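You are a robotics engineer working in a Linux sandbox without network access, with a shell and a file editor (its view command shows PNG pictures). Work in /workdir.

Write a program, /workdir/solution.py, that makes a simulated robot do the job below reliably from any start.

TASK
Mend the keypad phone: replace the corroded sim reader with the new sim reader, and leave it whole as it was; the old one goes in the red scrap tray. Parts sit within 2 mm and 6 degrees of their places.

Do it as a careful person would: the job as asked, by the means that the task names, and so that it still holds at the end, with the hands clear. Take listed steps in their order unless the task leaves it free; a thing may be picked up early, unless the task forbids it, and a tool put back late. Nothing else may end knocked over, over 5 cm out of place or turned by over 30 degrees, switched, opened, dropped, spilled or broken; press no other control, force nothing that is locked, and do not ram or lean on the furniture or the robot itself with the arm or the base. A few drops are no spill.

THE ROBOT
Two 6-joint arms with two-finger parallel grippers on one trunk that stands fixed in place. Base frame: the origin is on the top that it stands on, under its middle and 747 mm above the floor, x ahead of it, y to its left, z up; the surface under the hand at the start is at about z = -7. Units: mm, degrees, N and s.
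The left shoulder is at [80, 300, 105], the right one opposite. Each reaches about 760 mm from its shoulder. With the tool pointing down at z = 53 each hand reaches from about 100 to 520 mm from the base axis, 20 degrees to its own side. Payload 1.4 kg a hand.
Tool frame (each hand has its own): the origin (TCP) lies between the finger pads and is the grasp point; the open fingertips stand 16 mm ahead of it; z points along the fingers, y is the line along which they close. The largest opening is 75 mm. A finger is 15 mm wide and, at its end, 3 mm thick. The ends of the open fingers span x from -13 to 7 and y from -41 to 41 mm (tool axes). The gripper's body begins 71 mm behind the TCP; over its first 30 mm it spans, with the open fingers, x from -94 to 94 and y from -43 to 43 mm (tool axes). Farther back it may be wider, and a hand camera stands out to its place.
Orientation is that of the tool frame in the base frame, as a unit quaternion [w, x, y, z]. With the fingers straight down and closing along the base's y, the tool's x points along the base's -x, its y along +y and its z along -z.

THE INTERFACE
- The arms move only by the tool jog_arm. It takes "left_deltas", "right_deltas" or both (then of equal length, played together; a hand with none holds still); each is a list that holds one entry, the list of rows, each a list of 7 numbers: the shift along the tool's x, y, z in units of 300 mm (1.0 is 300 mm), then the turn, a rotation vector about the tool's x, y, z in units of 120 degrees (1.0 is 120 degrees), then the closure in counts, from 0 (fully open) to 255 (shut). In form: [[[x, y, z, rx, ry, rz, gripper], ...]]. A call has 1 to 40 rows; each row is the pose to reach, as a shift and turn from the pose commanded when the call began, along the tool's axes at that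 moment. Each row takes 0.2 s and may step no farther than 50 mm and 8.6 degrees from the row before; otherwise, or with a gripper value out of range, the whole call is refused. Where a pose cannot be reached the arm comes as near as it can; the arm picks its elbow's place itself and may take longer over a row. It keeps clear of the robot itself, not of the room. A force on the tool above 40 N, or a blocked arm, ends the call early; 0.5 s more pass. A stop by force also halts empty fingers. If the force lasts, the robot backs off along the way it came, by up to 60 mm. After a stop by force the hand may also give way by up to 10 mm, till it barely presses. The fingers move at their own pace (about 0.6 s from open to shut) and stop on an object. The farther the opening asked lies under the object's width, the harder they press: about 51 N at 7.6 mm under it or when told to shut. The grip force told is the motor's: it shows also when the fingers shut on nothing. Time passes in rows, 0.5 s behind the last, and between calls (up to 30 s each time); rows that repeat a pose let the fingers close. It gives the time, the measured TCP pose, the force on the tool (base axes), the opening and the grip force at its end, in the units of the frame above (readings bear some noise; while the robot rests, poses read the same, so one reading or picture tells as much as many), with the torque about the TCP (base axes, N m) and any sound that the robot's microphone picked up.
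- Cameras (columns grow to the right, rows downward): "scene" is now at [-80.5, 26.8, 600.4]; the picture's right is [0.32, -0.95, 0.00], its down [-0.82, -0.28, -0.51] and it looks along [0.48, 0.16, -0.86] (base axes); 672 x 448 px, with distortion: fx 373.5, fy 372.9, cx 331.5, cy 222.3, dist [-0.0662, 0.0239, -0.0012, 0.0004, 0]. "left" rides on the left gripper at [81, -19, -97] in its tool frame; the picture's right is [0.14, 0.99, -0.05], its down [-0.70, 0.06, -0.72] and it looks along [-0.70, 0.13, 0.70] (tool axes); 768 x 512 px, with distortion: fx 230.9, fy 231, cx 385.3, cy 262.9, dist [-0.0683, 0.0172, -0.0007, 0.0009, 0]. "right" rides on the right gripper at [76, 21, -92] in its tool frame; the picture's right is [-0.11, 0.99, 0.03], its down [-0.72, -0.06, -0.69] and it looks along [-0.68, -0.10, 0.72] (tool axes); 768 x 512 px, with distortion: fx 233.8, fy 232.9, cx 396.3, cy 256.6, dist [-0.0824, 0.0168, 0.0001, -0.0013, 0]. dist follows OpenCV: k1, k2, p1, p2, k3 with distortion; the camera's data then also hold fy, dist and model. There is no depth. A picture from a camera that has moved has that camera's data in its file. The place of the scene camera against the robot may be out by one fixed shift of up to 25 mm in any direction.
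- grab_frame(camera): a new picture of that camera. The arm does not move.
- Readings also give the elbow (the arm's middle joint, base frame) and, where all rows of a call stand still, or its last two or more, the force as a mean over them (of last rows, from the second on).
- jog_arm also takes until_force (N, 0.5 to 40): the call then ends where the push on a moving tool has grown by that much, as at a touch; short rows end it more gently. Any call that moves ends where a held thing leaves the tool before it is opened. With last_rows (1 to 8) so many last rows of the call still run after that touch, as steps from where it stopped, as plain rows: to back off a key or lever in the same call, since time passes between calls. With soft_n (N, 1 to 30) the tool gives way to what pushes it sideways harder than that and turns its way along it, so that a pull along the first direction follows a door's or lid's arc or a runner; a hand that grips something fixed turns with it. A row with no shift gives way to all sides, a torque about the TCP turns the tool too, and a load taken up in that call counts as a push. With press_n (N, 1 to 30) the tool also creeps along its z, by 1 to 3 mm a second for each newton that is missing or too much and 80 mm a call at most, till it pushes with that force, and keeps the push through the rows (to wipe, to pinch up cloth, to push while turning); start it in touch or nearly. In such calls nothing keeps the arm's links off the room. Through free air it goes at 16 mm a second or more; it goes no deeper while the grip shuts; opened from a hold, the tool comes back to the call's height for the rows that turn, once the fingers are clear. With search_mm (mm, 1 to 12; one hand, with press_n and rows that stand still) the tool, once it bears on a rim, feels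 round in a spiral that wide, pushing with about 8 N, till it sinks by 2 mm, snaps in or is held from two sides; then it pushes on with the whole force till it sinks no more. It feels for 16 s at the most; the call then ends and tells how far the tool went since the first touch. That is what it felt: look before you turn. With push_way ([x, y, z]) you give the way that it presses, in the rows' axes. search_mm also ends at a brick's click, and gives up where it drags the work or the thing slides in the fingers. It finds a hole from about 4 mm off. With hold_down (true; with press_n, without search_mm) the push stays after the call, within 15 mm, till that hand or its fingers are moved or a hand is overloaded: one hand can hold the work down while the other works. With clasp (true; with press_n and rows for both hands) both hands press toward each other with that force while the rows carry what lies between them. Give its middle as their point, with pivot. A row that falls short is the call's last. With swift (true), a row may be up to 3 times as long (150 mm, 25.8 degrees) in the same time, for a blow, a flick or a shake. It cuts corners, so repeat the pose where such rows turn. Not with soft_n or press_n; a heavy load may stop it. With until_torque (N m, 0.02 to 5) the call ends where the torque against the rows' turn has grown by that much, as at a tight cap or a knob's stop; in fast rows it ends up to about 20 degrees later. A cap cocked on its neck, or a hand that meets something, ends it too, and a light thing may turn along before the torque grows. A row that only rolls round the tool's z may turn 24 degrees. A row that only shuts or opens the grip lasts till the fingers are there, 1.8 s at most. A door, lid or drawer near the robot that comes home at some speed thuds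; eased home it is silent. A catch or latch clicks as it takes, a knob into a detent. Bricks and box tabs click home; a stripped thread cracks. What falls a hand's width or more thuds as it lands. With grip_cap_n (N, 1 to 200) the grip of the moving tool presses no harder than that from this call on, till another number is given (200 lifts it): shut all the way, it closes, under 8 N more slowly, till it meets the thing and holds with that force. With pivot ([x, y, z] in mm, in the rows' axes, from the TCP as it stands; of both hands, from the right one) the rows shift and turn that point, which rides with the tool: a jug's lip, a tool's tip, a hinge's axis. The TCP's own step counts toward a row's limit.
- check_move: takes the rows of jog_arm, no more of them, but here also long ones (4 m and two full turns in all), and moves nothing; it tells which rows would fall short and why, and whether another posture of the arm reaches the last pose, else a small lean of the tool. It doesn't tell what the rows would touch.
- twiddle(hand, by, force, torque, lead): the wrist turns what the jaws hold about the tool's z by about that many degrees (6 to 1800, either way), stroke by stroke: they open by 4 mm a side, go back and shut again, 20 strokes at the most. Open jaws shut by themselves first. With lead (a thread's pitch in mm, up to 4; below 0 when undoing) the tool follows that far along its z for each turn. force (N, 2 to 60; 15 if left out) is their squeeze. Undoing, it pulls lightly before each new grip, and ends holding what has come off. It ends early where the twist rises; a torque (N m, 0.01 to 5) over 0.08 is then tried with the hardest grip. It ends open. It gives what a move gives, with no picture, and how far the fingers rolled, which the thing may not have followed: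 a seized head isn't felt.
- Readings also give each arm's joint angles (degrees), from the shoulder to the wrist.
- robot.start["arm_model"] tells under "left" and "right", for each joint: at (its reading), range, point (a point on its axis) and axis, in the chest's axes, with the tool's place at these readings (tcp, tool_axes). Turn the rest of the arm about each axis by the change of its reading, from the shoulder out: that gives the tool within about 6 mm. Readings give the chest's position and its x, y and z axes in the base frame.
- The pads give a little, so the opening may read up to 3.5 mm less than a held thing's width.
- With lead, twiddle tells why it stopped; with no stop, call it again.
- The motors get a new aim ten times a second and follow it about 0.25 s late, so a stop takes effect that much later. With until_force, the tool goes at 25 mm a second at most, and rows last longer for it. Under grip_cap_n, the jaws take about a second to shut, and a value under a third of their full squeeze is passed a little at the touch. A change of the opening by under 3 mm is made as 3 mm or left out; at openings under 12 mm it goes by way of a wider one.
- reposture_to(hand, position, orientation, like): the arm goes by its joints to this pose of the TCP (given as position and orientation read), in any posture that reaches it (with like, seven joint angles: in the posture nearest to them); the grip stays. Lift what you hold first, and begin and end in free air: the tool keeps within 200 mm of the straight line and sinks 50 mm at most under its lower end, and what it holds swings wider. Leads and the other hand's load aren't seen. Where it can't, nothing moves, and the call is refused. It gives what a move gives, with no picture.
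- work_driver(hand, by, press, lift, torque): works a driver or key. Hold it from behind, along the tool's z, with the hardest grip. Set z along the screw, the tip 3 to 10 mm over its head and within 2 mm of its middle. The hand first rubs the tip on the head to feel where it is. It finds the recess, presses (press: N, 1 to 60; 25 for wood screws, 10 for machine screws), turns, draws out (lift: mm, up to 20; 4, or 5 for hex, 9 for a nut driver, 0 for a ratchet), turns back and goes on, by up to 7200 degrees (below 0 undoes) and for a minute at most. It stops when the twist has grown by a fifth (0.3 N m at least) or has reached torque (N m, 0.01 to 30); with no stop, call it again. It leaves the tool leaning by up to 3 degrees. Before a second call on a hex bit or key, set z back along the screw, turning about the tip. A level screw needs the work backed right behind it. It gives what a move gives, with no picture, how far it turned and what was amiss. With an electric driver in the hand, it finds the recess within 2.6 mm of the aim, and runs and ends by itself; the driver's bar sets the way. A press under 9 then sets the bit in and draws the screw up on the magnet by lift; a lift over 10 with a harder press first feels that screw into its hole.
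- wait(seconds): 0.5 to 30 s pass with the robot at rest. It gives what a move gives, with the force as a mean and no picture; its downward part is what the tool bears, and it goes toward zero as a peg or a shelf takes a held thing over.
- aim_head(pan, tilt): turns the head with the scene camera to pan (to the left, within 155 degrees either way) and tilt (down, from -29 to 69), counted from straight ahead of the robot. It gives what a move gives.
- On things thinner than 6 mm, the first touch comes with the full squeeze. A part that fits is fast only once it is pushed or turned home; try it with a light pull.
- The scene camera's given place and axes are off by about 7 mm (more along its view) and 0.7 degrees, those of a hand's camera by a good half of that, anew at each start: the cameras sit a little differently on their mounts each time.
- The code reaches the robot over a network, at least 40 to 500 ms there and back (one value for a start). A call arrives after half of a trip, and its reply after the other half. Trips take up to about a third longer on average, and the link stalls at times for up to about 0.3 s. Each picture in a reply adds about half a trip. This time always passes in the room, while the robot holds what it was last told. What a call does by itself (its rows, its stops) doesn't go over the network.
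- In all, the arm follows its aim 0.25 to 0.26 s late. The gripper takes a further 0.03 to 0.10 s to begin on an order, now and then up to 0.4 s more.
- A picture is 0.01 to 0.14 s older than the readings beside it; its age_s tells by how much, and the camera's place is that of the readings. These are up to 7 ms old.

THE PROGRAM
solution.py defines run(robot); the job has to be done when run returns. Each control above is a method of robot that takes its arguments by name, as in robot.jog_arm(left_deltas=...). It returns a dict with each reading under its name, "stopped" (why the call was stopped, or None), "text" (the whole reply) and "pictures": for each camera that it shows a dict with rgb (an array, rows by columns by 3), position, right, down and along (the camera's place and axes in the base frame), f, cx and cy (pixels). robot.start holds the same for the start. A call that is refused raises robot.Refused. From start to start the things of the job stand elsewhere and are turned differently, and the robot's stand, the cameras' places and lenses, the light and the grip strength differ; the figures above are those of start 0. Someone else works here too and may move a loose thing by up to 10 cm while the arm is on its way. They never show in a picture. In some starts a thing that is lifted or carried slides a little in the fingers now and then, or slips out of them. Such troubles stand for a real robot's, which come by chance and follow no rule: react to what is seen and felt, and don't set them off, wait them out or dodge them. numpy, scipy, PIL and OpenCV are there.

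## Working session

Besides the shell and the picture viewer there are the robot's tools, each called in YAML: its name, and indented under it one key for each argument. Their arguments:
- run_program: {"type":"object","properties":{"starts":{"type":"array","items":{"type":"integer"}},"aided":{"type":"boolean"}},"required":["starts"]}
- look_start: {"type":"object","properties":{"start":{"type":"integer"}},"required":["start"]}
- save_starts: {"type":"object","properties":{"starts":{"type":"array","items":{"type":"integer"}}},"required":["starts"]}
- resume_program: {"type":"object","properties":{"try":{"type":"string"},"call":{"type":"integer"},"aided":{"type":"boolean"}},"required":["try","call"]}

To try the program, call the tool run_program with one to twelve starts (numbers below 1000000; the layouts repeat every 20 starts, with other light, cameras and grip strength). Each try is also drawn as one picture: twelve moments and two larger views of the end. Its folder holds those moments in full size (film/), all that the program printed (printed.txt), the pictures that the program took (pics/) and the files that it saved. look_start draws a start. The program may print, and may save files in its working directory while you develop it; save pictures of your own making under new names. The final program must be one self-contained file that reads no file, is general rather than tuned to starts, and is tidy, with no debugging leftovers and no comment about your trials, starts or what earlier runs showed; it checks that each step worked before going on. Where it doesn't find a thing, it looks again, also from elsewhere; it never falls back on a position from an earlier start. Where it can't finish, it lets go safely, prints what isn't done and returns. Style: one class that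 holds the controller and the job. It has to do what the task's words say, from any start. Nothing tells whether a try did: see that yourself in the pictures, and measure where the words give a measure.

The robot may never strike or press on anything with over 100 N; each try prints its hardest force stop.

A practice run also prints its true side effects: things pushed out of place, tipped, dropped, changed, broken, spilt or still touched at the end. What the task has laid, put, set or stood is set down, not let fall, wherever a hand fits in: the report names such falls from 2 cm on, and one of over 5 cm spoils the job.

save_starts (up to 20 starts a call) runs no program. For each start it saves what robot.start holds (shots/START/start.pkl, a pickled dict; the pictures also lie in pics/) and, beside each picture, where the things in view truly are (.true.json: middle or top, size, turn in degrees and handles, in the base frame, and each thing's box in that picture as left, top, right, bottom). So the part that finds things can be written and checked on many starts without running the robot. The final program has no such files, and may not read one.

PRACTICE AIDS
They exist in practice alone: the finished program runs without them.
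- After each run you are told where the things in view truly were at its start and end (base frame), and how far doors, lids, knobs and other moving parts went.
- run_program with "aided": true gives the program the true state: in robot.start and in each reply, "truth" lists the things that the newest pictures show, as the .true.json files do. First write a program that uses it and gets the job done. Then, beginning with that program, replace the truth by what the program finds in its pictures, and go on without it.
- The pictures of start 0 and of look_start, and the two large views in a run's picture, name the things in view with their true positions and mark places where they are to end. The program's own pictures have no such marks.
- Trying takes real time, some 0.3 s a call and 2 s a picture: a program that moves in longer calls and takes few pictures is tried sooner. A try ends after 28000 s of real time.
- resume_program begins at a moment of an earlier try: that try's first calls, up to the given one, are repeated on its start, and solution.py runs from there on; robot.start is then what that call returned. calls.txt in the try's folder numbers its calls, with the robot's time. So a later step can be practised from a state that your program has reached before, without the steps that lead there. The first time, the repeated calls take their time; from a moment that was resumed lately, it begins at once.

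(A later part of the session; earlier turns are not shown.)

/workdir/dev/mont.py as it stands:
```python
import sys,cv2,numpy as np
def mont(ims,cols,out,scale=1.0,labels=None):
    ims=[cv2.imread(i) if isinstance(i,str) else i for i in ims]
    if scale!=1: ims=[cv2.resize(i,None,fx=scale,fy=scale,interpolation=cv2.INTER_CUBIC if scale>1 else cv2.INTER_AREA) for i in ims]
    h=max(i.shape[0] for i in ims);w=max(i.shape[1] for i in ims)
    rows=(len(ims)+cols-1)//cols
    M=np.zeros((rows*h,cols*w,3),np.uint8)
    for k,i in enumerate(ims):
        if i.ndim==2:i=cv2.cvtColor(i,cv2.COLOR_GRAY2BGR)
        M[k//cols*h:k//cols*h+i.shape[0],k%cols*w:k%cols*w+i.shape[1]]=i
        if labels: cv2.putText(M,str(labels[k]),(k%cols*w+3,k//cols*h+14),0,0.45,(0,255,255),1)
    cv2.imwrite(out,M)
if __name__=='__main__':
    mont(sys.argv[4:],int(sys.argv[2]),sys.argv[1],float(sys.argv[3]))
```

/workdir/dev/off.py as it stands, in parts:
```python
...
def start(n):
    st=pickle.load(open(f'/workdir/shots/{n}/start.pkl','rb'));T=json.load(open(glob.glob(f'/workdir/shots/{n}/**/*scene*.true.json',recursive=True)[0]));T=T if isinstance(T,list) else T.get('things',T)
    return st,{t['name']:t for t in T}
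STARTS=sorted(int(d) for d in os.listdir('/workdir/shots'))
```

View /workdir/v/a.png

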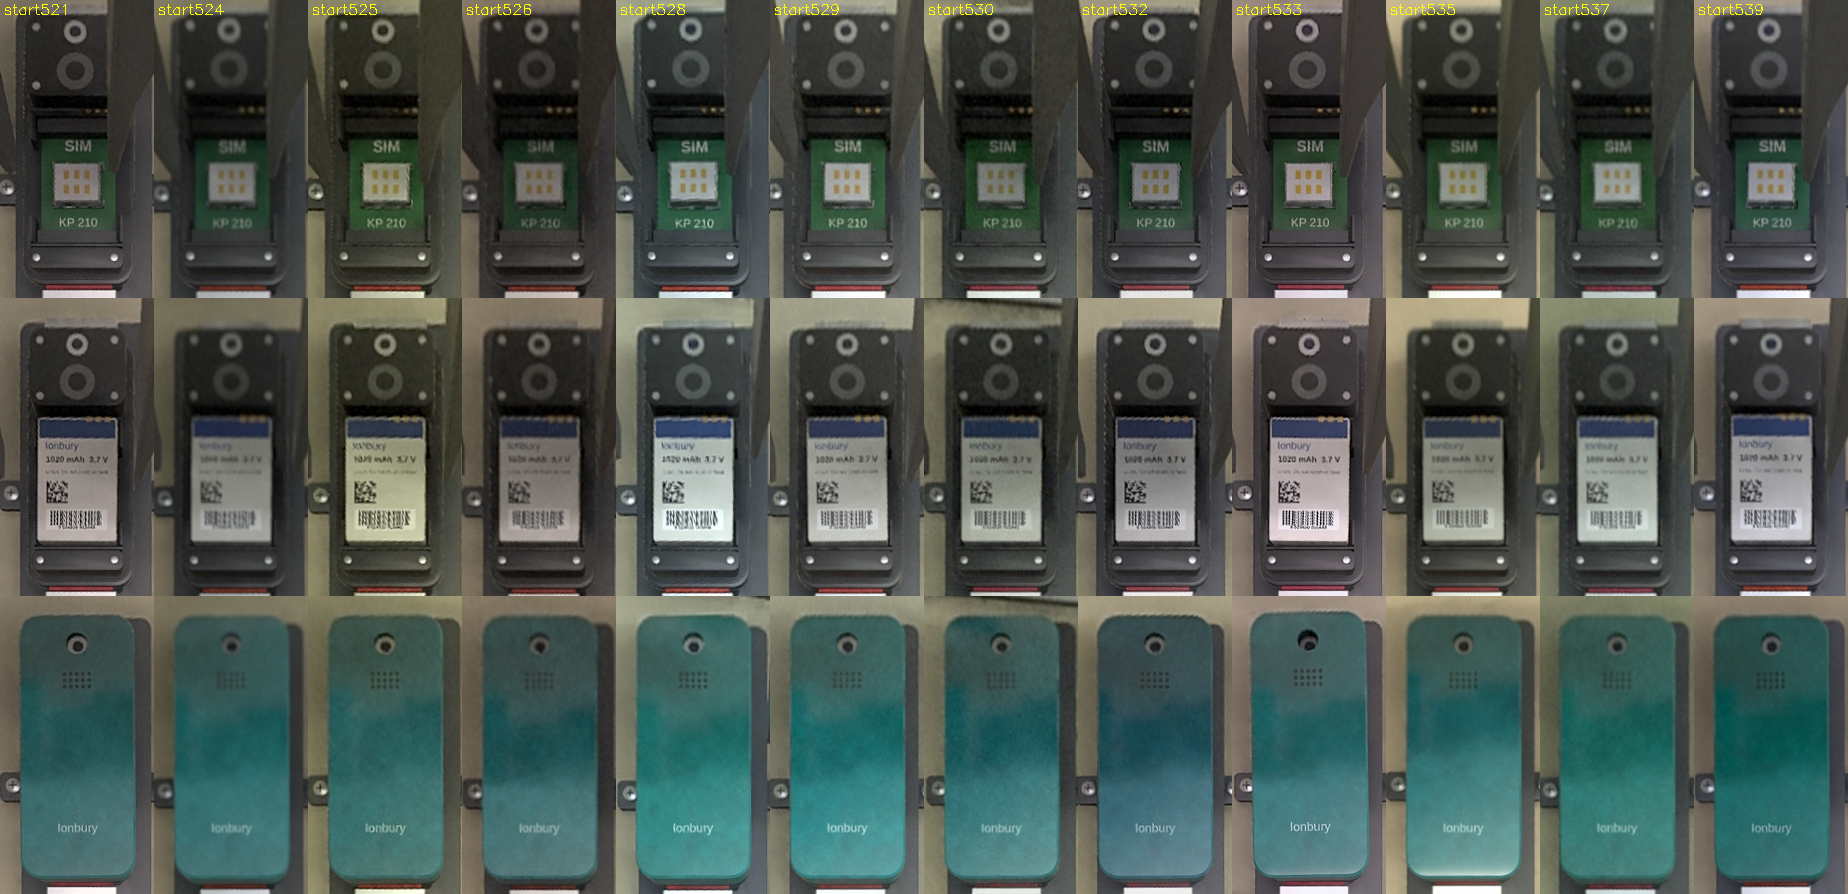

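```bash
cd /workdir && cat dev/chkf.py && cat py.sh && ls runs | tail -20 && ls runs/032_start600 && ls runs/032_start600/pics | head -80
```

```text
"""check sheet from the saved pictures of a final build: old reader / new reader / battery / cover"""
from off import *
cols=[]
def load(f):
    d=json.load(open(f));d['rgb']=cv2.imread(f[:-4]+'png')[...,::-1];return make_view(d)
for r in runs(int(sys.argv[1])):
    k=int(r.split('start')[1])%20;st,T=start([n for n in STARTS if n%20==k][0]);c=T['teal back cover']
    turn=[v for q,v in c.items() if q.startswith('turn')][0];P=pose(*(np.array(c['middle'])-(0,0,32.5)),rz=turn+90)
    j=PhoneRepair(Fake(st));groups=[[]]
    for f in sorted(glob.glob(f'runs/{r}/pics/*_left.json')):
        d=json.load(open(f));tip=np.array(d['position'])+140*np.array(d['along'])
        if norm(tip[:2]-P[:2,3])<60:groups[-1].append(f)
        elif groups[-1]:groups.append([])
    groups=[g for g in groups if len(g)>2];col=[];grey=[]
    for f,name,z in ((groups[1][0],'phone',36.6),(groups[2][0],'phone',31),(groups[-3][-2],'phone',31),(groups[-2][-1],'phone',36.6),(groups[-1][-1],'closed phone',38.6)):
        v=load(f);v.camera=inv(P)@v.camera
        def fit(sc):
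            j.scale=sc;return (*best_fit(j.track(v,name,pose(z=h),(12,12,12,4,4,4),14) for h in (-8,4)),sc)
        p,s,sc=best_fit(fit(x) for x in ((.96,1,1.03) if not grey else (j.scale,)));j.scale=sc
        grey.append(cv2.cvtColor(ortho(v,p@S(sc),z,-36,10,-13,13,8,step=0),cv2.COLOR_BGR2GRAY).astype(np.float32))
        if len(grey)==3:
            v2=SimpleNamespace(**{**vars(v),'camera':inv(p)@v.camera});q,qs=j.track(v2,'new reader',j.seat('new reader'),(5,5,.3,.5,.5,5));rd=gap(j.seat('new reader'),q)[[0,1,5]].round(1)
        if len(grey)>1:col.append(ortho(v,p@S(sc)@pose(rz=-90),z,-32,32,*((-40,14) if z==31 else (-62,62)),2.4,1.3,step=0))
    try:
        W=np.eye(2,3,dtype=np.float32);cc,W=cv2.findTransformECC(grey[0],grey[3],W,cv2.MOTION_EUCLIDEAN,(3,200,1e-6),None,5);m=np.array([*np.array(grey[0].shape[::-1])/2,1]);bt=np.r_[(W@m-m[:2])/8,np.degrees(W[1,0])].round(1)
    except cv2.error:cc,bt=0,None
    print(r[9:],'reader',rd,'%.2f'%qs,'battery',bt,'%.2f'%cc,flush=True)
    cv2.putText(col[0],r[9:],(3,14),0,.5,(0,255,255));cols.append(np.vstack(col))
cv2.imwrite('v/a.png',np.hstack(cols))
#!/bin/bash
PYTHONPATH=$PYTHONPATH:/workdir/dev exec python3 "$@"
029_start268
029_start277
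030_start249
030_start268
030_start288
030_start289
031_start249
031_start289
032_start600
032_start601
032_start602
032_start603
032_start604
032_start605
032_start606
032_start607
032_start608
032_start609
032_start610
032_start612
calls.txt
film
film.png
pics
printed.txt
solution.py
000_left.json
000_left.png
000_right.json
000_right.png
000_scene.json
000_scene.png
010_scene.json
010_scene.png
014_left.json
014_left.png
017_left.json
017_left.png
021_left.json
021_left.png
025_left.json
025_left.png
029_left.json
029_left.png
032_left.json
032_left.png
037_left.json
037_left.png
043_left.json
043_left.png
046_left.json
046_left.png
057_left.json
057_left.png
058_scene.json
058_scene.png
062_left.json
062_left.png
070_left.json
070_left.png
075_left.json
075_left.png
084_left.json
084_left.png
088_left.json
088_left.png
090_left.json
090_left.png
097_left.json
097_left.png
098_scene.json
098_scene.png
103_left.json
103_left.png
110_left.json
110_left.png
115_left.json
115_left.png
124_left.json
124_left.png
126_left.json
126_left.png
129_left.json
129_left.png
135_left.json
135_left.png
137_left.json
137_left.png
143_left.json
143_left.png
145_scene.json
145_scene.png
148_left.json
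148_left.png
157_left.json
157_left.png
162_left.json
162_left.png
166_left.json
166_left.png
174_left.json
174_left.png
179_left.json
179_left.png
181_left.json
181_left.png
```

```bash
cd /workdir && cat > /tmp/k.py <<'E'
from off import *
st,T=start(0)
print(STARTS)
for k,v in T.items(): print(k,v)
E
./py.sh /tmp/k.py; cat dev/off.py; cmp solution.py runs/032_start600/solution.py && echo same
```

```text
[0, 1, 2, 3, 4, 5, 6, 7, 8, 9, 10, 12, 13, 14, 15, 16, 17, 18, 19]
new sim reader {'name': 'new sim reader', 'centre': [251.0, 226.0, 10.0], 'size': [19.0, 16.0, 4.0], 'yaw': -65.0, 'tilt': 0, 'foot_top_z': [8.0, 12.0], 'box': [283, 205, 295, 215]}
teal back cover {'name': 'teal back cover', 'centre': [303.0, 101.0, 26.0], 'size': [48.0, 109.0, 12.0], 'yaw': -83.0, 'tilt': 0, 'foot_top_z': [20.0, 31.0], 'box': [344, 175, 379, 229]}
scrap {'name': 'scrap', 'top': [335.0, -83.0, -3.0], 'size': [106.0, 83.0], 'yaw': -83.0}
spares rest {'name': 'spares rest', 'centre': [231.0, 267.0, 0.0], 'size': [153.0, 118.0, 15.0], 'yaw': -65.0, 'tilt': 0, 'foot_top_z': [-7.0, 8.0], 'box': [224, 187, 308, 248]}
red scrap tray {'name': 'red scrap tray', 'centre': [335.0, -83.0, 5.0], 'size': [111.0, 88.0, 24.0], 'yaw': -83.0, 'tilt': 0, 'foot_top_z': [-7.0, 17.0], 'box': [428, 194, 492, 249]}
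leaflet {'name': 'leaflet', 'centre': [589.0, 5.0, 136.0], 'size': [455.0, 209.0, 287.0], 'yaw': -82.0, 'tilt': 0, 'foot_top_z': [-7.0, 280.0], 'box': [330, -13, 619, 173]}
"""offline access to logged runs"""
import sys,glob,pickle,os
os.environ.setdefault('OMP_NUM_THREADS','1')
sys.path.insert(0,'/workdir/dev')
for _f in sorted(glob.glob('/workdir/src/*.py')): pass
exec(''.join(open(f).read() for f in sorted(glob.glob('/workdir/src/*.py'))))
from mont import mont
np.set_printoptions(precision=2,suppress=True,linewidth=200)
PhoneRepair.note=lambda s,*a:print(*[round(x,2) if isinstance(x,float) else x for x in a]) if getattr(s,'loud',0) else None
class Fake:
    def __init__(s,start):s.start=start;s.pic=start
    def grab_frame(s,camera):
        p=s.pic['pictures'][camera]
        return {'pictures':{camera:{**p,'rgb':cv2.imdecode(p['rgb'],1) if p['rgb'].ndim<3 else p['rgb']}}}
    def aim_head(s,**k):pass
def shots(run,tags=None,cam='left'):
    log=pickle.load(open(f'/workdir/runs/{run}/log.pkl','rb'));out=[];truth={}
    for i,(tag,r) in enumerate(log):
        if 'left_position' in r:last=r
        for t in r.get('truth') or []:truth[t['name']]=t
        if r.get('call')=='grab_frame' and cam in r['pictures'] and (tags is None or (i in tags if isinstance(tags,(list,range)) else tags in tag)):
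            j=PhoneRepair(Fake(log[0][1]));j.robot.pic=r;vars(j).update(pickle.loads(r['state']));j.reply=last;j.tag=tag;j.i=i;j.truth=dict(truth);j.run_name=run
            out.append(j)
    return out
def runs(n):return sorted((os.path.basename(d) for d in glob.glob(f'/workdir/runs/{n:03d}_*')),key=lambda r:int(r.split('start')[1]))
def ortho(v,P,z,x0,x1,y0,y1,res,gain=1,step=10):
    xs=np.arange(x0,x1,1/res);ys=np.arange(y1,y0,-1/res);G=np.stack([*np.meshgrid(xs,ys),np.full((len(ys),len(xs)),z)],-1)
    im=np.ascontiguousarray(np.clip(255*(np.maximum(sample(v.rgb,project(v,apply(inv(v.camera)@P,G))),0)/255)**(1/gain),0,255).astype(np.uint8)[...,::-1])
    if step:
      for x in np.arange(np.ceil(x0/step)*step,x1,step):
        cv2.putText(im,'%d'%x,(int((x-x0)*res)-8,10),0,.35,(0,255,255))
        for y in np.arange(np.ceil(y0/step)*step,y1,step):
            cv2.circle(im,(int(round((x-x0)*res)),int(round((y1-y)*res))),1,(255,0,255),-1);cv2.putText(im,'%d'%y,(0,int((y1-y)*res)+3),0,.35,(0,255,255))
    return im
def draw(v,pts=(),crop=None,k=2,gain=1):
    im=np.ascontiguousarray((255*(v.rgb/255)**(1/gain)).astype(np.uint8)[...,::-1])
    x0,y0,x1,y1=[int(c) for c in crop] if crop is not None else (0,0,*v.size)
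    im=cv2.warpAffine(im,np.array([[k,0,k*(.5-x0)-.5],[0,k,k*(.5-y0)-.5]]),(int((x1-x0)*k),int((y1-y0)*k)),flags=cv2.INTER_CUBIC)
    for U,c in zip(pts,[(0,255,255),(255,0,255),(0,0,255),(255,255,0),(0,255,0)]*3):
        for u in U:
            if abs(u).max()<3000:cv2.circle(im,tuple(int(round(x)) for x in((u-(x0,y0)+.5)*k-.5)*8),8,c,-1,cv2.LINE_AA,3)
    return im
def around(v,p,a,b=None):
    c=project(v,apply(inv(v.camera),p));b=b or a;return(c[0]-a,c[1]-b,c[0]+a,c[1]+b)
def S(k):return np.diag([k,k,k,1.])
import json,time
def start(n):
    st=pickle.load(open(f'/workdir/shots/{n}/start.pkl','rb'));T=json.load(open(glob.glob(f'/workdir/shots/{n}/**/*scene*.true.json',recursive=True)[0]));T=T if isinstance(T,list) else T.get('things',T)
    return st,{t['name']:t for t in T}
STARTS=sorted(int(d) for d in os.listdir('/workdir/shots'))
same
```

```bash
cd /workdir && rm -f v/a.png && sed -i "s/turn=\[v for q,v in c.items() if q.startswith('turn')\]\[0\];P=pose(\*(np.array(c\['middle'\])/turn=c['yaw'];P=pose(*(np.array(c['centre'])/" dev/chkf.py && ./py.sh dev/chkf.py 32; ls -la v/a.png
```

```text
600 reader [-0.1  0.   1. ] 0.94 battery [0.  0.  0.4] 0.96
601 reader [-0.3  0.   0.2] 0.98 battery [-0.   0.   0.6] 0.99
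602 reader [-0.2  0.3 -0.1] 0.95 battery [ 0.  -0.  -0.1] 0.99
603 reader [-0.2  0.2  0.1] 0.96 battery [-0.   0.   0.5] 0.98
604 reader [-0.2  0.1  0.3] 1.00 battery [0.  0.  0.3] 0.99
605 reader [-0.2  0.2  0.5] 1.00 battery [ 0.  -0.  -0.5] 0.98
606 reader [-0.   0.   0.7] 0.99 battery [3.4 0.2 1.2] 0.92
607 reader [-0.2  0.2 -0.6] 0.89 battery [0.  0.  0.3] 0.98
608 reader [-0.1  0.3 -0.2] 0.93 battery [ 0.4  0.  -0.4] 0.95
609 reader [-0.1  0.2  0.4] 0.96 battery [-0.3 -0.  -0.2] 0.99
610 reader [-0.3  0.  -0.2] 0.97 battery [0.  0.1 0.3] 0.97
612 reader [-0.2  0.2  0.3] 0.89 battery [0.1 0.  0.2] 0.98
-rw-r--r-- 1 agent agent 2391569 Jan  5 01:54 v/a.png
```

```bash
cd /workdir && sed -n 1,420p solution.py
```

```text
"""Replace the corroded sim reader of a keypad phone.

One arm takes off the cover and the battery, lays the old reader in the scrap tray, and fits the new
reader, the battery and the cover. Outlines of the parts are fitted to the hand camera's pictures to
steer the fingers and to check each step. Units: mm, degrees, N. Poses are 4 x 4 matrices.
"""
import re
from collections import namedtuple
from contextlib import suppress
from itertools import product
from types import SimpleNamespace

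import cv2
import numpy as np
from scipy.ndimage import gaussian_filter1d
from scipy.optimize import least_squares
from scipy.spatial.transform import Rotation

inv, norm = np.linalg.inv, np.linalg.norm


# ---------------------------------------------------------------- geometry

def frame(axes, origin):
    matrix = np.eye(4)
    matrix[:3, :3], matrix[:3, 3] = axes, origin
    return matrix


def pose(x=0.0, y=0.0, z=0.0, rx=0.0, ry=0.0, rz=0.0):
    """The pose with this shift and rotation vector."""
    return frame(cv2.Rodrigues(np.radians([rx, ry, rz]))[0], (x, y, z))


def numbers(matrix):
    """The shift and rotation vector of a pose."""
    return np.r_[matrix[:3, 3], Rotation.from_matrix(matrix[:3, :3]).as_rotvec(degrees=True)]


def gap(start, goal):
    """The shift and turn from one pose to another, in the outer frame's axes."""
    return numbers(frame(goal[:3, :3] @ start[:3, :3].T, goal[:3, 3] - start[:3, 3]))


def moved(matrix, step):
    """A pose shifted and turned about its own origin, in the outer frame's axes."""
    return frame(pose(*step)[:3, :3] @ matrix[:3, :3], matrix[:3, 3] + step[:3])


def raised(matrix, height):
    return pose(z=height) @ matrix


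def apply(matrix, points):
    return np.asarray(points, float) @ matrix[:3, :3].T + matrix[:3, 3]


def heading(matrix):
    return np.degrees(np.arctan2(matrix[1, 0], matrix[0, 0]))


def facing_away(matrix):
    """A pose, turned end for end if its x points backward."""
    return matrix @ pose(rz=180 * (matrix[0, 0] < -0.5))


def levelled(matrix):
    return pose(*matrix[:3, 3], rz=heading(matrix))


def leaned(matrix, lean):
    """A pose of the hand, leaning back by this angle on the corners of its fingertips."""
    return matrix @ pose(z=lean / 10, ry=-lean)


def tilt(matrix):
    return np.degrees(np.arccos(np.clip(matrix[2, 2], -1, 1)))


def unit(vectors):
    return vectors / (norm(vectors, axis=-1, keepdims=True) + 1e-12)


def span(reach, step):
    """Steps from -reach to reach, zero among them."""
    count = int(np.ceil(reach / step))
    return np.arange(-count, count + 1) * float(step)


# ---------------------------------------------------------------- shapes

# A shape is a list of upright slabs with rounded corners: middle, half length, half width, corner
# radius, foot, top, and the shade that sets it off from what is round it (None: it only hides
# others; "brow": the light top against its own side). x runs along the phone toward its lens.
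# Sizes are nominal; their scale is measured.
Slab = namedtuple("Slab", "x y half_x half_y radius foot top shade")


def patch(x, y, half_x, half_y, z, shade):
    return Slab(x, y, half_x, half_y, 0.2, z, z, shade)


def disc(x, y, radius, z, shade):
    return Slab(x, y, radius, radius, radius, z, z, shade)


def contacts(x, z, pitch_x, pitch_y, half_x, half_y):
    return [patch(x + a * pitch_x, b * pitch_y, half_x, half_y, z, "gold") for a in (-0.5, 0.5) for b in (-1, 0, 1)]


def shell(z):
    return [Slab(0, 0, 55.2, 24.25, 9, z - 12.4, z - 0.8, "teal"), Slab(0, 0, 55.2, 24.25, 9, z - 0.7, z - 0.7, "brow"),
            Slab(0, 0, 54.1, 23.15, 8, z, z, "brow")]


# The phone's origin is on the table under its middle. A part's origin is the middle of its top,
# and its first slab is its body.
VICE = [Slab(0, 0, 85.1, 33.8, 6, 0, 7.65, "dark"), Slab(0, 0, 7.9, 47.5, 2, 0, 1.8, "dark"),
        Slab(0, 0, 66, 16, 1, 8, 24.5, None), Slab(-74, 0, 11, 6, 1, 10, 23, None)]
SHAPES = {
    "closed phone": [*VICE, Slab(0, 0, 53, 22, 9, 8, 26, None), *shell(38.6)],
    "phone": [*VICE, Slab(0, 0, 55, 24, 9, 8, 26.2, None), Slab(34, 0, 16, 20, 4, 26, 35.5, None),
              Slab(-46, 0, 5, 19, 4, 26, 35.5, None), patch(-62.2, 0, 4.8, 15.8, 24.6, "light"),
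              *(disc(0, y, 3.6, 3.6, "light") for y in (-39.8, 39.8)),
              *(disc(x, y, 1.35, 36.7, "light") for x in (-46.95, 21.4, 44.6) for y in (-15.5, 15.5)),
              disc(42.7, 0, 4.3, 36.75, "light"), disc(42.7, 0, 2.35, 36.8, "dark"),
              disc(27.2, 0, 7.2, 36.7, "light"), *contacts(-13.5, 27.5, 5.8, 4.84, 1.5, 1.0)],
    "cover": [*shell(0), disc(42.9, 0, 4.35, -0.1, "dark")],
    "upturned cover": [Slab(0, 0, 55.2, 24.25, 9, -11.9, 0, "teal")],
    "battery": [Slab(0, 0, 25.55, 16.3, 0.6, -4.7, 0, "pale"), patch(0, 0, 25.45, 16.2, 0, "brow"),
                patch(21.3, 0, 4.05, 15.8, 0.2, "blue")],
    "old reader": [Slab(0, 0, 8, 9.5, 0.3, -3.7, 0, None), patch(0, 0, 7.6, 9.1, 0.2, "pale")],
    "fallen old reader": [Slab(0, 0, 8, 9.5, 0.3, -3.7, 0, "teal")],
    "new reader": [Slab(0, 0, 8, 9.5, 0.3, -3.7, 0, None), patch(0, 0, 7.6, 9.05, 0, "pale"),
                   *contacts(0, 0.1, 6.1, 4.35, 1.9, 1.18)],
}

# For each shape of a part, the share of its edges that must show, and the least and the greatest
# share of its top that is green.
LOOKS = {"cover": (0.62, 0.4, 1), "upturned cover": (0.78, 0.4, 1), "battery": (0.64, 0, 0.45),
         "old reader": (0.86, 0.3, 0.85), "fallen old reader": (0.72, 0.3, 1), "new reader": (0.74, 0, 0.1)}

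# Where a part sits in the phone; how deep the fingers take it; how far it sinks from the rim of its
# seat; how high over its seat it may rest till it is pressed; whether it snaps in (those that don't
# are the same end for end).
Part = namedtuple("Part", "seat_x seat_z grip_depth pocket rest snaps")
PARTS = {
    "cover": Part(0, 38.6, 10.3, 10.5, 3, True),
    "battery": Part(-13.3, 36.65, 4, 3, 2.5, True),
    "old reader": Part(-13.5, 31.1, 2.6, 1.7, 1.1, False),
    "new reader": Part(-13.5, 31.1, 2.45, 1.7, 1.1, False),
}
COVER_GRIP_WIDTH = 48.15

# Ways to take a part, as the hand's pose in its frame. With the hand's lean, a way makes a stance.
BY_THE_SIDES = pose()
BY_THE_ENDS = [pose(rz=turn) @ pose(-back) for back in (3, 9) for turn in (90, -90)]
NEAR_AN_END = [pose(-40), pose(40)]
FOR_TURNING = pose(38, 0, 3, ry=20)

# The hand's frame: origin between the fingertips, x away from its camera, z up along the fingers.
TOOL_TO_HAND = pose(z=16, ry=180)
WRIST = (0, 0, 200)
# Cross sections of a finger: height, least x, greatest x, thickness.
FINGER = [(0, -6.2, 5.2, 2.9), (20, -6.4, 23, 6.3), (45, -7, 55, 20), (76, -7, 75, 40)]
FULL_OPENING = 75.0
GRIP_FORCE = 30
SWIVEL_FORCE = 6
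LEAST_GRIP_DEPTH = 1.8
CARRY_HEIGHT = 46
TOUCH_GIVE = 0.55
# The leaflet stands behind the phone; unless a part lies there, hand and wrist stay short of these x.
HAND_LIMIT = 20
WRIST_LIMIT = 110
# Tolerances of the hand's pose, in x, y, z and about them.
ROUGH = (0.9, 0.9, 1.0, 1.2, 1.2, 1.2)
AT_DEPTH = (1.0, 1.0, 0.45, 1.0, 1.2, 1.5)
CENTRED = (0.8, 0.3, 1.5, 1.0, 1.5, 1.0)
JOINTS = [0, 1, 3, 4, 5, 6]
SHOULDER, ELBOW, ROLL = np.eye(6)[[1, 2, 5]]
JOINT_FRICTION = np.array([0.5, 0.45, 0.95, 0.55, 0.65, 0.6])
JOINT_BACKLASH = np.array([0.18, 0.04, 0.04, 0.08, 0.04, 0.06])
JOINT_SCATTER = np.array([0.12, 0.14, 0.18, 0.11, 0.09, 0.13])
JOINT_STIFFNESS = np.array([80.0, 80.0, 80.0, 40.0, 15.0, 15.0])


def slab_distance(slab, points):
    """Signed distance from a slab's outline, seen from above."""
    corner = (np.abs(points[..., :2] - (slab.x, slab.y))
              - (slab.half_x - slab.radius, slab.half_y - slab.radius))
    return norm(np.maximum(corner, 0), axis=-1) + np.minimum(corner.max(-1), 0) - slab.radius


def slab_outline(slab, eye):
    """Points of a slab's silhouette as seen from the eye, and their outward normals."""
    core = np.array([slab.half_x, slab.half_y]) - slab.radius
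    spacing = np.clip(np.sqrt(slab.half_x * slab.half_y) / 9, 0.9, 3.0)

    def shares(length):
        count = int(round(length / spacing))
        return (np.arange(count) + 0.5) / max(count, 1)

    rim = [((2 * t - 1, s), (0, s)) for s in (-1, 1) for t in shares(2 * core[0])]
    rim += [((s, 2 * t - 1), (s, 0)) for s in (-1, 1) for t in shares(2 * core[1])]
    rim += [((sx, sy), (sx * np.cos(a), sy * np.sin(a))) for sx, sy in product((-1, 1), repeat=2)
            for a in shares(slab.radius * np.pi / 2) * np.pi / 2]
    places, normals = np.array(rim, float).transpose(1, 0, 2)
    points = (slab.x, slab.y) + places * core + slab.radius * normals
    facing = ((eye[:2] - points) * normals).sum(1)
    shown = (facing > 0.12 * eye[2]) | (slab.shade != "brow")
    return (np.c_[points, np.where(facing > 0, slab.foot, slab.top)][shown],
            np.c_[normals, np.zeros(len(normals))][shown])


def hidden_by(slab, points, eye, margin):
    """Which points the slab hides from the eye."""
    heights = np.linspace(slab.foot, slab.top, 4)[:, None]
    share = (heights - points[:, 2]) / (eye[2] - points[:, 2])
    crossings = points + (eye - points) * share[..., None]
    return ((share > 1e-3) & (slab_distance(slab, crossings) < margin)).any(0)


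def finger_corners(opening, side, sections):
    return np.array([(x, side * (opening / 2 + y), z)
                     for z, back, front, thick in sections for x in (back, front) for y in (0, thick)])


# ---------------------------------------------------------------- pictures

Edges = namedtuple("Edges", "points normals tangents shades")
SHADES = ["light", "brow", "dark", "teal", "red", "blue", "gold", "pale"]
LUMA = np.array([0.3, 0.59, 0.11], np.float32)


def make_view(picture):
    """A picture with its lens, its camera's pose and one layer for each shade."""
    rgb = np.asarray(picture["rgb"], np.float32)
    red, green, blue = np.log(rgb + 20).transpose(2, 0, 1)
    light = np.log(rgb @ LUMA + 20)
    layers = [light, light, -light, (green + blue) / 2 - red, red - green, blue - red, red - blue, 2 * blue - red]
    axes = Rotation.from_matrix(np.array([picture[k] for k in ("right", "down", "along")]).T)
    return SimpleNamespace(
        rgb=rgb, linear=(rgb / 255) ** 2.2, size=np.array(rgb.shape[1::-1]),
        layers=np.array([cv2.GaussianBlur(layer, (0, 0), 0.7) for layer in layers]),
        focal=np.array([picture["f"], picture.get("fy", picture["f"])]),
        centre=np.array([picture["cx"], picture["cy"]]),
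        dist=np.array(picture.get("dist", np.zeros(5)), float),
        camera=frame(axes.as_matrix(), picture["position"]), blocked=np.zeros(rgb.shape[:2], np.uint8))


def project(view, points):
    """Pixels of points that are given in the camera's frame."""
    depth = np.maximum(points[..., 2], 1.0)
    x, y = points[..., 0] / depth, points[..., 1] / depth
    k1, k2, p1, p2, k3 = view.dist
    r = np.minimum(x * x + y * y, 5.0)
    gain = 1 + r * (k1 + r * (k2 + r * k3))
    return view.centre + view.focal * np.stack([x * gain + 2 * p1 * x * y + p2 * (r + 2 * x * x),
                                                y * gain + p1 * (r + 2 * y * y) + 2 * p2 * x * y], -1)


def cells(view, pixels):
    """Row and column of the nearest pixels."""
    index = np.clip(np.rint(pixels), 0, view.size - 1).astype(int)
    return index[..., 1], index[..., 0]


def in_sight(view, pixels):
    return ((pixels > 3) & (pixels < view.size - 4)).all(-1) & (view.blocked[cells(view, pixels)] == 0)


def sample(image, pixels):
    flat = pixels.reshape(len(pixels), -1, 2).astype(np.float32)
    values = cv2.remap(image, flat, None, cv2.INTER_CUBIC, borderMode=cv2.BORDER_REPLICATE)
    return values.reshape(pixels.shape[:-1] + image.shape[2:])


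def subset(edges, chosen):
    return Edges(*(field[chosen] for field in edges))


def edge_pixels(view, edges, place):
    """Where the edges of a thing at this place fall in the picture, and their normals there."""
    to_camera = inv(view.camera) @ place
    pixels = project(view, apply(to_camera, edges.points))
    along = unit(project(view, apply(to_camera, edges.points + 0.2 * edges.tangents)) - pixels)
    outward = project(view, apply(to_camera, edges.points + 0.2 * edges.normals)) - pixels
    normals = along[:, ::-1] * (1, -1)
    return pixels, normals * np.sign((normals * outward).sum(1, keepdims=True))


def measure_edges(view, edges, place, reach):
    """Search across each expected edge: the pixels found, their normals and their weights."""
    pixels, normals = edge_pixels(view, edges, place)
    steps = span(reach + 3, 0.25)
    strips = (pixels[:, None, None] + normals[:, None, None] * steps[:, None, None]
              + (normals[:, ::-1] * (1, -1))[:, None, None] * np.array([[-0.7], [0], [0.7]]))
    shade = np.zeros(strips.shape[:2])
    for index in np.unique(edges.shades):
        chosen = edges.shades == index
        shade[chosen] = sample(view.layers[index], strips[chosen]).mean(2)
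    fall = -4 * gaussian_filter1d(shade, 1.5, axis=1, order=1) * (np.abs(steps) <= reach)
    rough = steps[(fall * (1 - 0.4 * np.abs(steps) / reach)).argmax(1)]
    change = gaussian_filter1d(sample(view.linear, strips).mean(2), 2, axis=1, order=1)
    slope = np.select([edges.shades[:, None] < 2, edges.shades[:, None] == 2],
                      [-change @ LUMA, change @ LUMA], norm(change, axis=2))
    peak = np.where(np.abs(steps - rough[:, None]) <= 1.5, slope, -1).argmax(1)
    before, top, after = (slope[np.arange(len(peak)), np.clip(peak + k, 0, len(steps) - 1)] for k in (-1, 0, 1))
    offset = steps[peak] + 0.25 * np.clip(0.5 * (before - after) / (before - 2 * top + after - 1e-12), -1, 1)
    valid = (top >= before) & (top >= after) & in_sight(view, pixels)
    return pixels + normals * offset[:, None], normals, valid * np.clip((fall.max(1) - 0.012) / 0.03, 0, 1)


def fit_edges(view, edges, place, freedom, reaches=(4, 2.5, 1.5), prior=None):
    """Refine a thing's place from its edges. Freedom is the spread of the prior place in the thing's
    own axes; the edges of each shade may also bleed a little. Gives the place and the share of the
    edges that were found on it."""
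    if len(edges.points) < 8:
        return place, 0.0
    prior = place if prior is None else prior
    firmness = 1 / np.r_[freedom, np.full(len(SHADES), 0.2)] ** 2
    members, bleed = np.eye(len(SHADES))[edges.shades], np.zeros(len(SHADES))
    to_camera = inv(view.camera)
    nudges = [pose(*step) for step in np.eye(6) * 0.01]
    for reach in reaches:
        found, normals, weights = measure_edges(view, edges, place, reach)

        def misses(trial):
            pixels = project(view, apply(to_camera @ trial, edges.points))
            return ((pixels - found) * normals).sum(1) + members @ bleed

        for width in (0.8, 0.5, 0.3, 0.25):
            miss = misses(place)
            slopes = np.vstack([[(misses(place @ nudge) - miss) / 0.01 for nudge in nudges], members.T])
            trust = 22 / reach ** 2 * weights / (1 + (miss / (width * reach)) ** 2) ** 2
            pull = firmness * np.r_[numbers(inv(prior) @ place), bleed]
            step = np.linalg.solve((slopes * trust) @ slopes.T + np.diag(firmness), -(slopes * trust) @ miss - pull)
            place, bleed = place @ pose(*step[:6]), bleed + step[6:]
    return place, float(np.mean((weights > 0.2) & (np.abs(misses(place)) < 0.8)))


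def best_fit(fits):
    """Of places with their shares, the one with the greatest share."""
    return max(fits, key=lambda fit: fit[1])


def search_edges(view, edges, place, shifts, turns=(0,), width=1.5):
    """The best of the shifted and turned places for a thing's edges, and its score."""
    best = (place, -1.0)
    if len(edges.points) < 8:
        return best
    for turn in turns:
        turned = place @ pose(rz=turn)
        normals = edge_pixels(view, edges, turned)[1] * width
        offsets = shifts @ (inv(view.camera) @ place)[:3, :3].T
        pixels = project(view, apply(inv(view.camera) @ turned, edges.points) + offsets[:, None])
        contrast = (view.layers[(edges.shades, *cells(view, pixels - normals))]
                    - view.layers[(edges.shades, *cells(view, pixels + normals))])
        scores = (np.tanh(contrast / 0.2) * in_sight(view, pixels)).mean(1)
        if scores.max() > best[1]:
            best = (place @ pose(*shifts[scores.argmax()], rz=turn), float(scores.max()))
    return best


def level_shifts(reach, step):
    return np.array([(x, y, 0) for x, y in product(span(reach, step), repeat=2)])


def level_map(view, middle, reach, cell, height):
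    """The pixels that show a square of a level plane; rows run along x, columns along y."""
    x, y = np.meshgrid(middle[0] + span(reach, cell), middle[1] + span(reach, cell), indexing="ij")
    return project(view, apply(inv(view.camera), np.dstack([x, y, np.full(x.shape, height)])))


def scan_level(view, slabs, middle, reach, cell, turns, count=3):
    """The level places round a point where the picture looks most like these slabs, with scores."""
    fields, outlines = {}, {}
    for slab in slabs:
        if slab.shade not in (None, "brow"):
            key = (SHADES.index(slab.shade), middle[2] + (slab.foot + slab.top) / 2)
            outlines.setdefault(key, []).append(np.hstack(slab_outline(slab, np.zeros(3))))
    for shade, height in outlines:
        pixels = level_map(view, middle, reach, cell, height)
        fall = -np.array(np.gradient(cv2.GaussianBlur(sample(view.layers[shade], pixels), (0, 0), 0.6)))
        strength = norm(fall, axis=0)
        fields[shade, height] = fall * in_sight(view, pixels) / (cv2.dilate(strength, None) + 0.02)
    best, best_turn = -1.0, 0.0
    for turn in turns:
        score, total = 0.0, 0
        for key, rims in outlines.items():
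            points, normals = (apply(pose(rz=turn), half) for half in np.hsplit(np.vstack(rims), 2))
            index = np.rint(points[:, :2] / cell).astype(int)
            half = np.abs(index).max()
            for axis in (0, 1):
                kernel = np.zeros((2 * half + 1,) * 2, np.float32)
                np.add.at(kernel, tuple((index + half).T), normals[:, axis])
                score = score + cv2.filter2D(fields[key][axis], -1, kernel, borderType=cv2.BORDER_CONSTANT)
            total += len(points)
        best, best_turn = np.maximum(best, score / total), np.where(score / total > best, turn, best_turn)
    found, steps = [], span(reach, cell)
    for _ in range(count):
        row, column = np.unravel_index(best.argmax(), best.shape)
        found.append((float(best[row, column]), pose(middle[0] + steps[row], middle[1] + steps[column],
                                                     middle[2], rz=best_turn[row, column])))
        best[max(row - 12, 0):row + 13, max(column - 12, 0):column + 13] = -1
    return found


def green_share(view, slab, place):
    """How much of a slab's top looks green or teal. Fingers that show in the picture tell what grey is."""
    face = level_shifts(0.8, 0.1) * (slab.half_x, slab.half_y, 0) + (slab.x, slab.y, slab.top)
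    redness = view.layers[SHADES.index("red")]
    grey = np.median(redness[view.blocked > 0]) if view.blocked.any() else 0
    return np.mean(redness[cells(view, project(view, apply(inv(view.camera) @ place, face)))] < grey - 0.17)


def leaning_covers(view):
    """Rough places of a cover that leans on the phone or stands by it, told by teal along one of its sides."""
    for y in (-36, 36, -52, 52):
        teal = [x for x in range(-130, 90, 5) if green_share(view, patch(x, y, 3, 3, 27, None), pose()) > 0.7]
```

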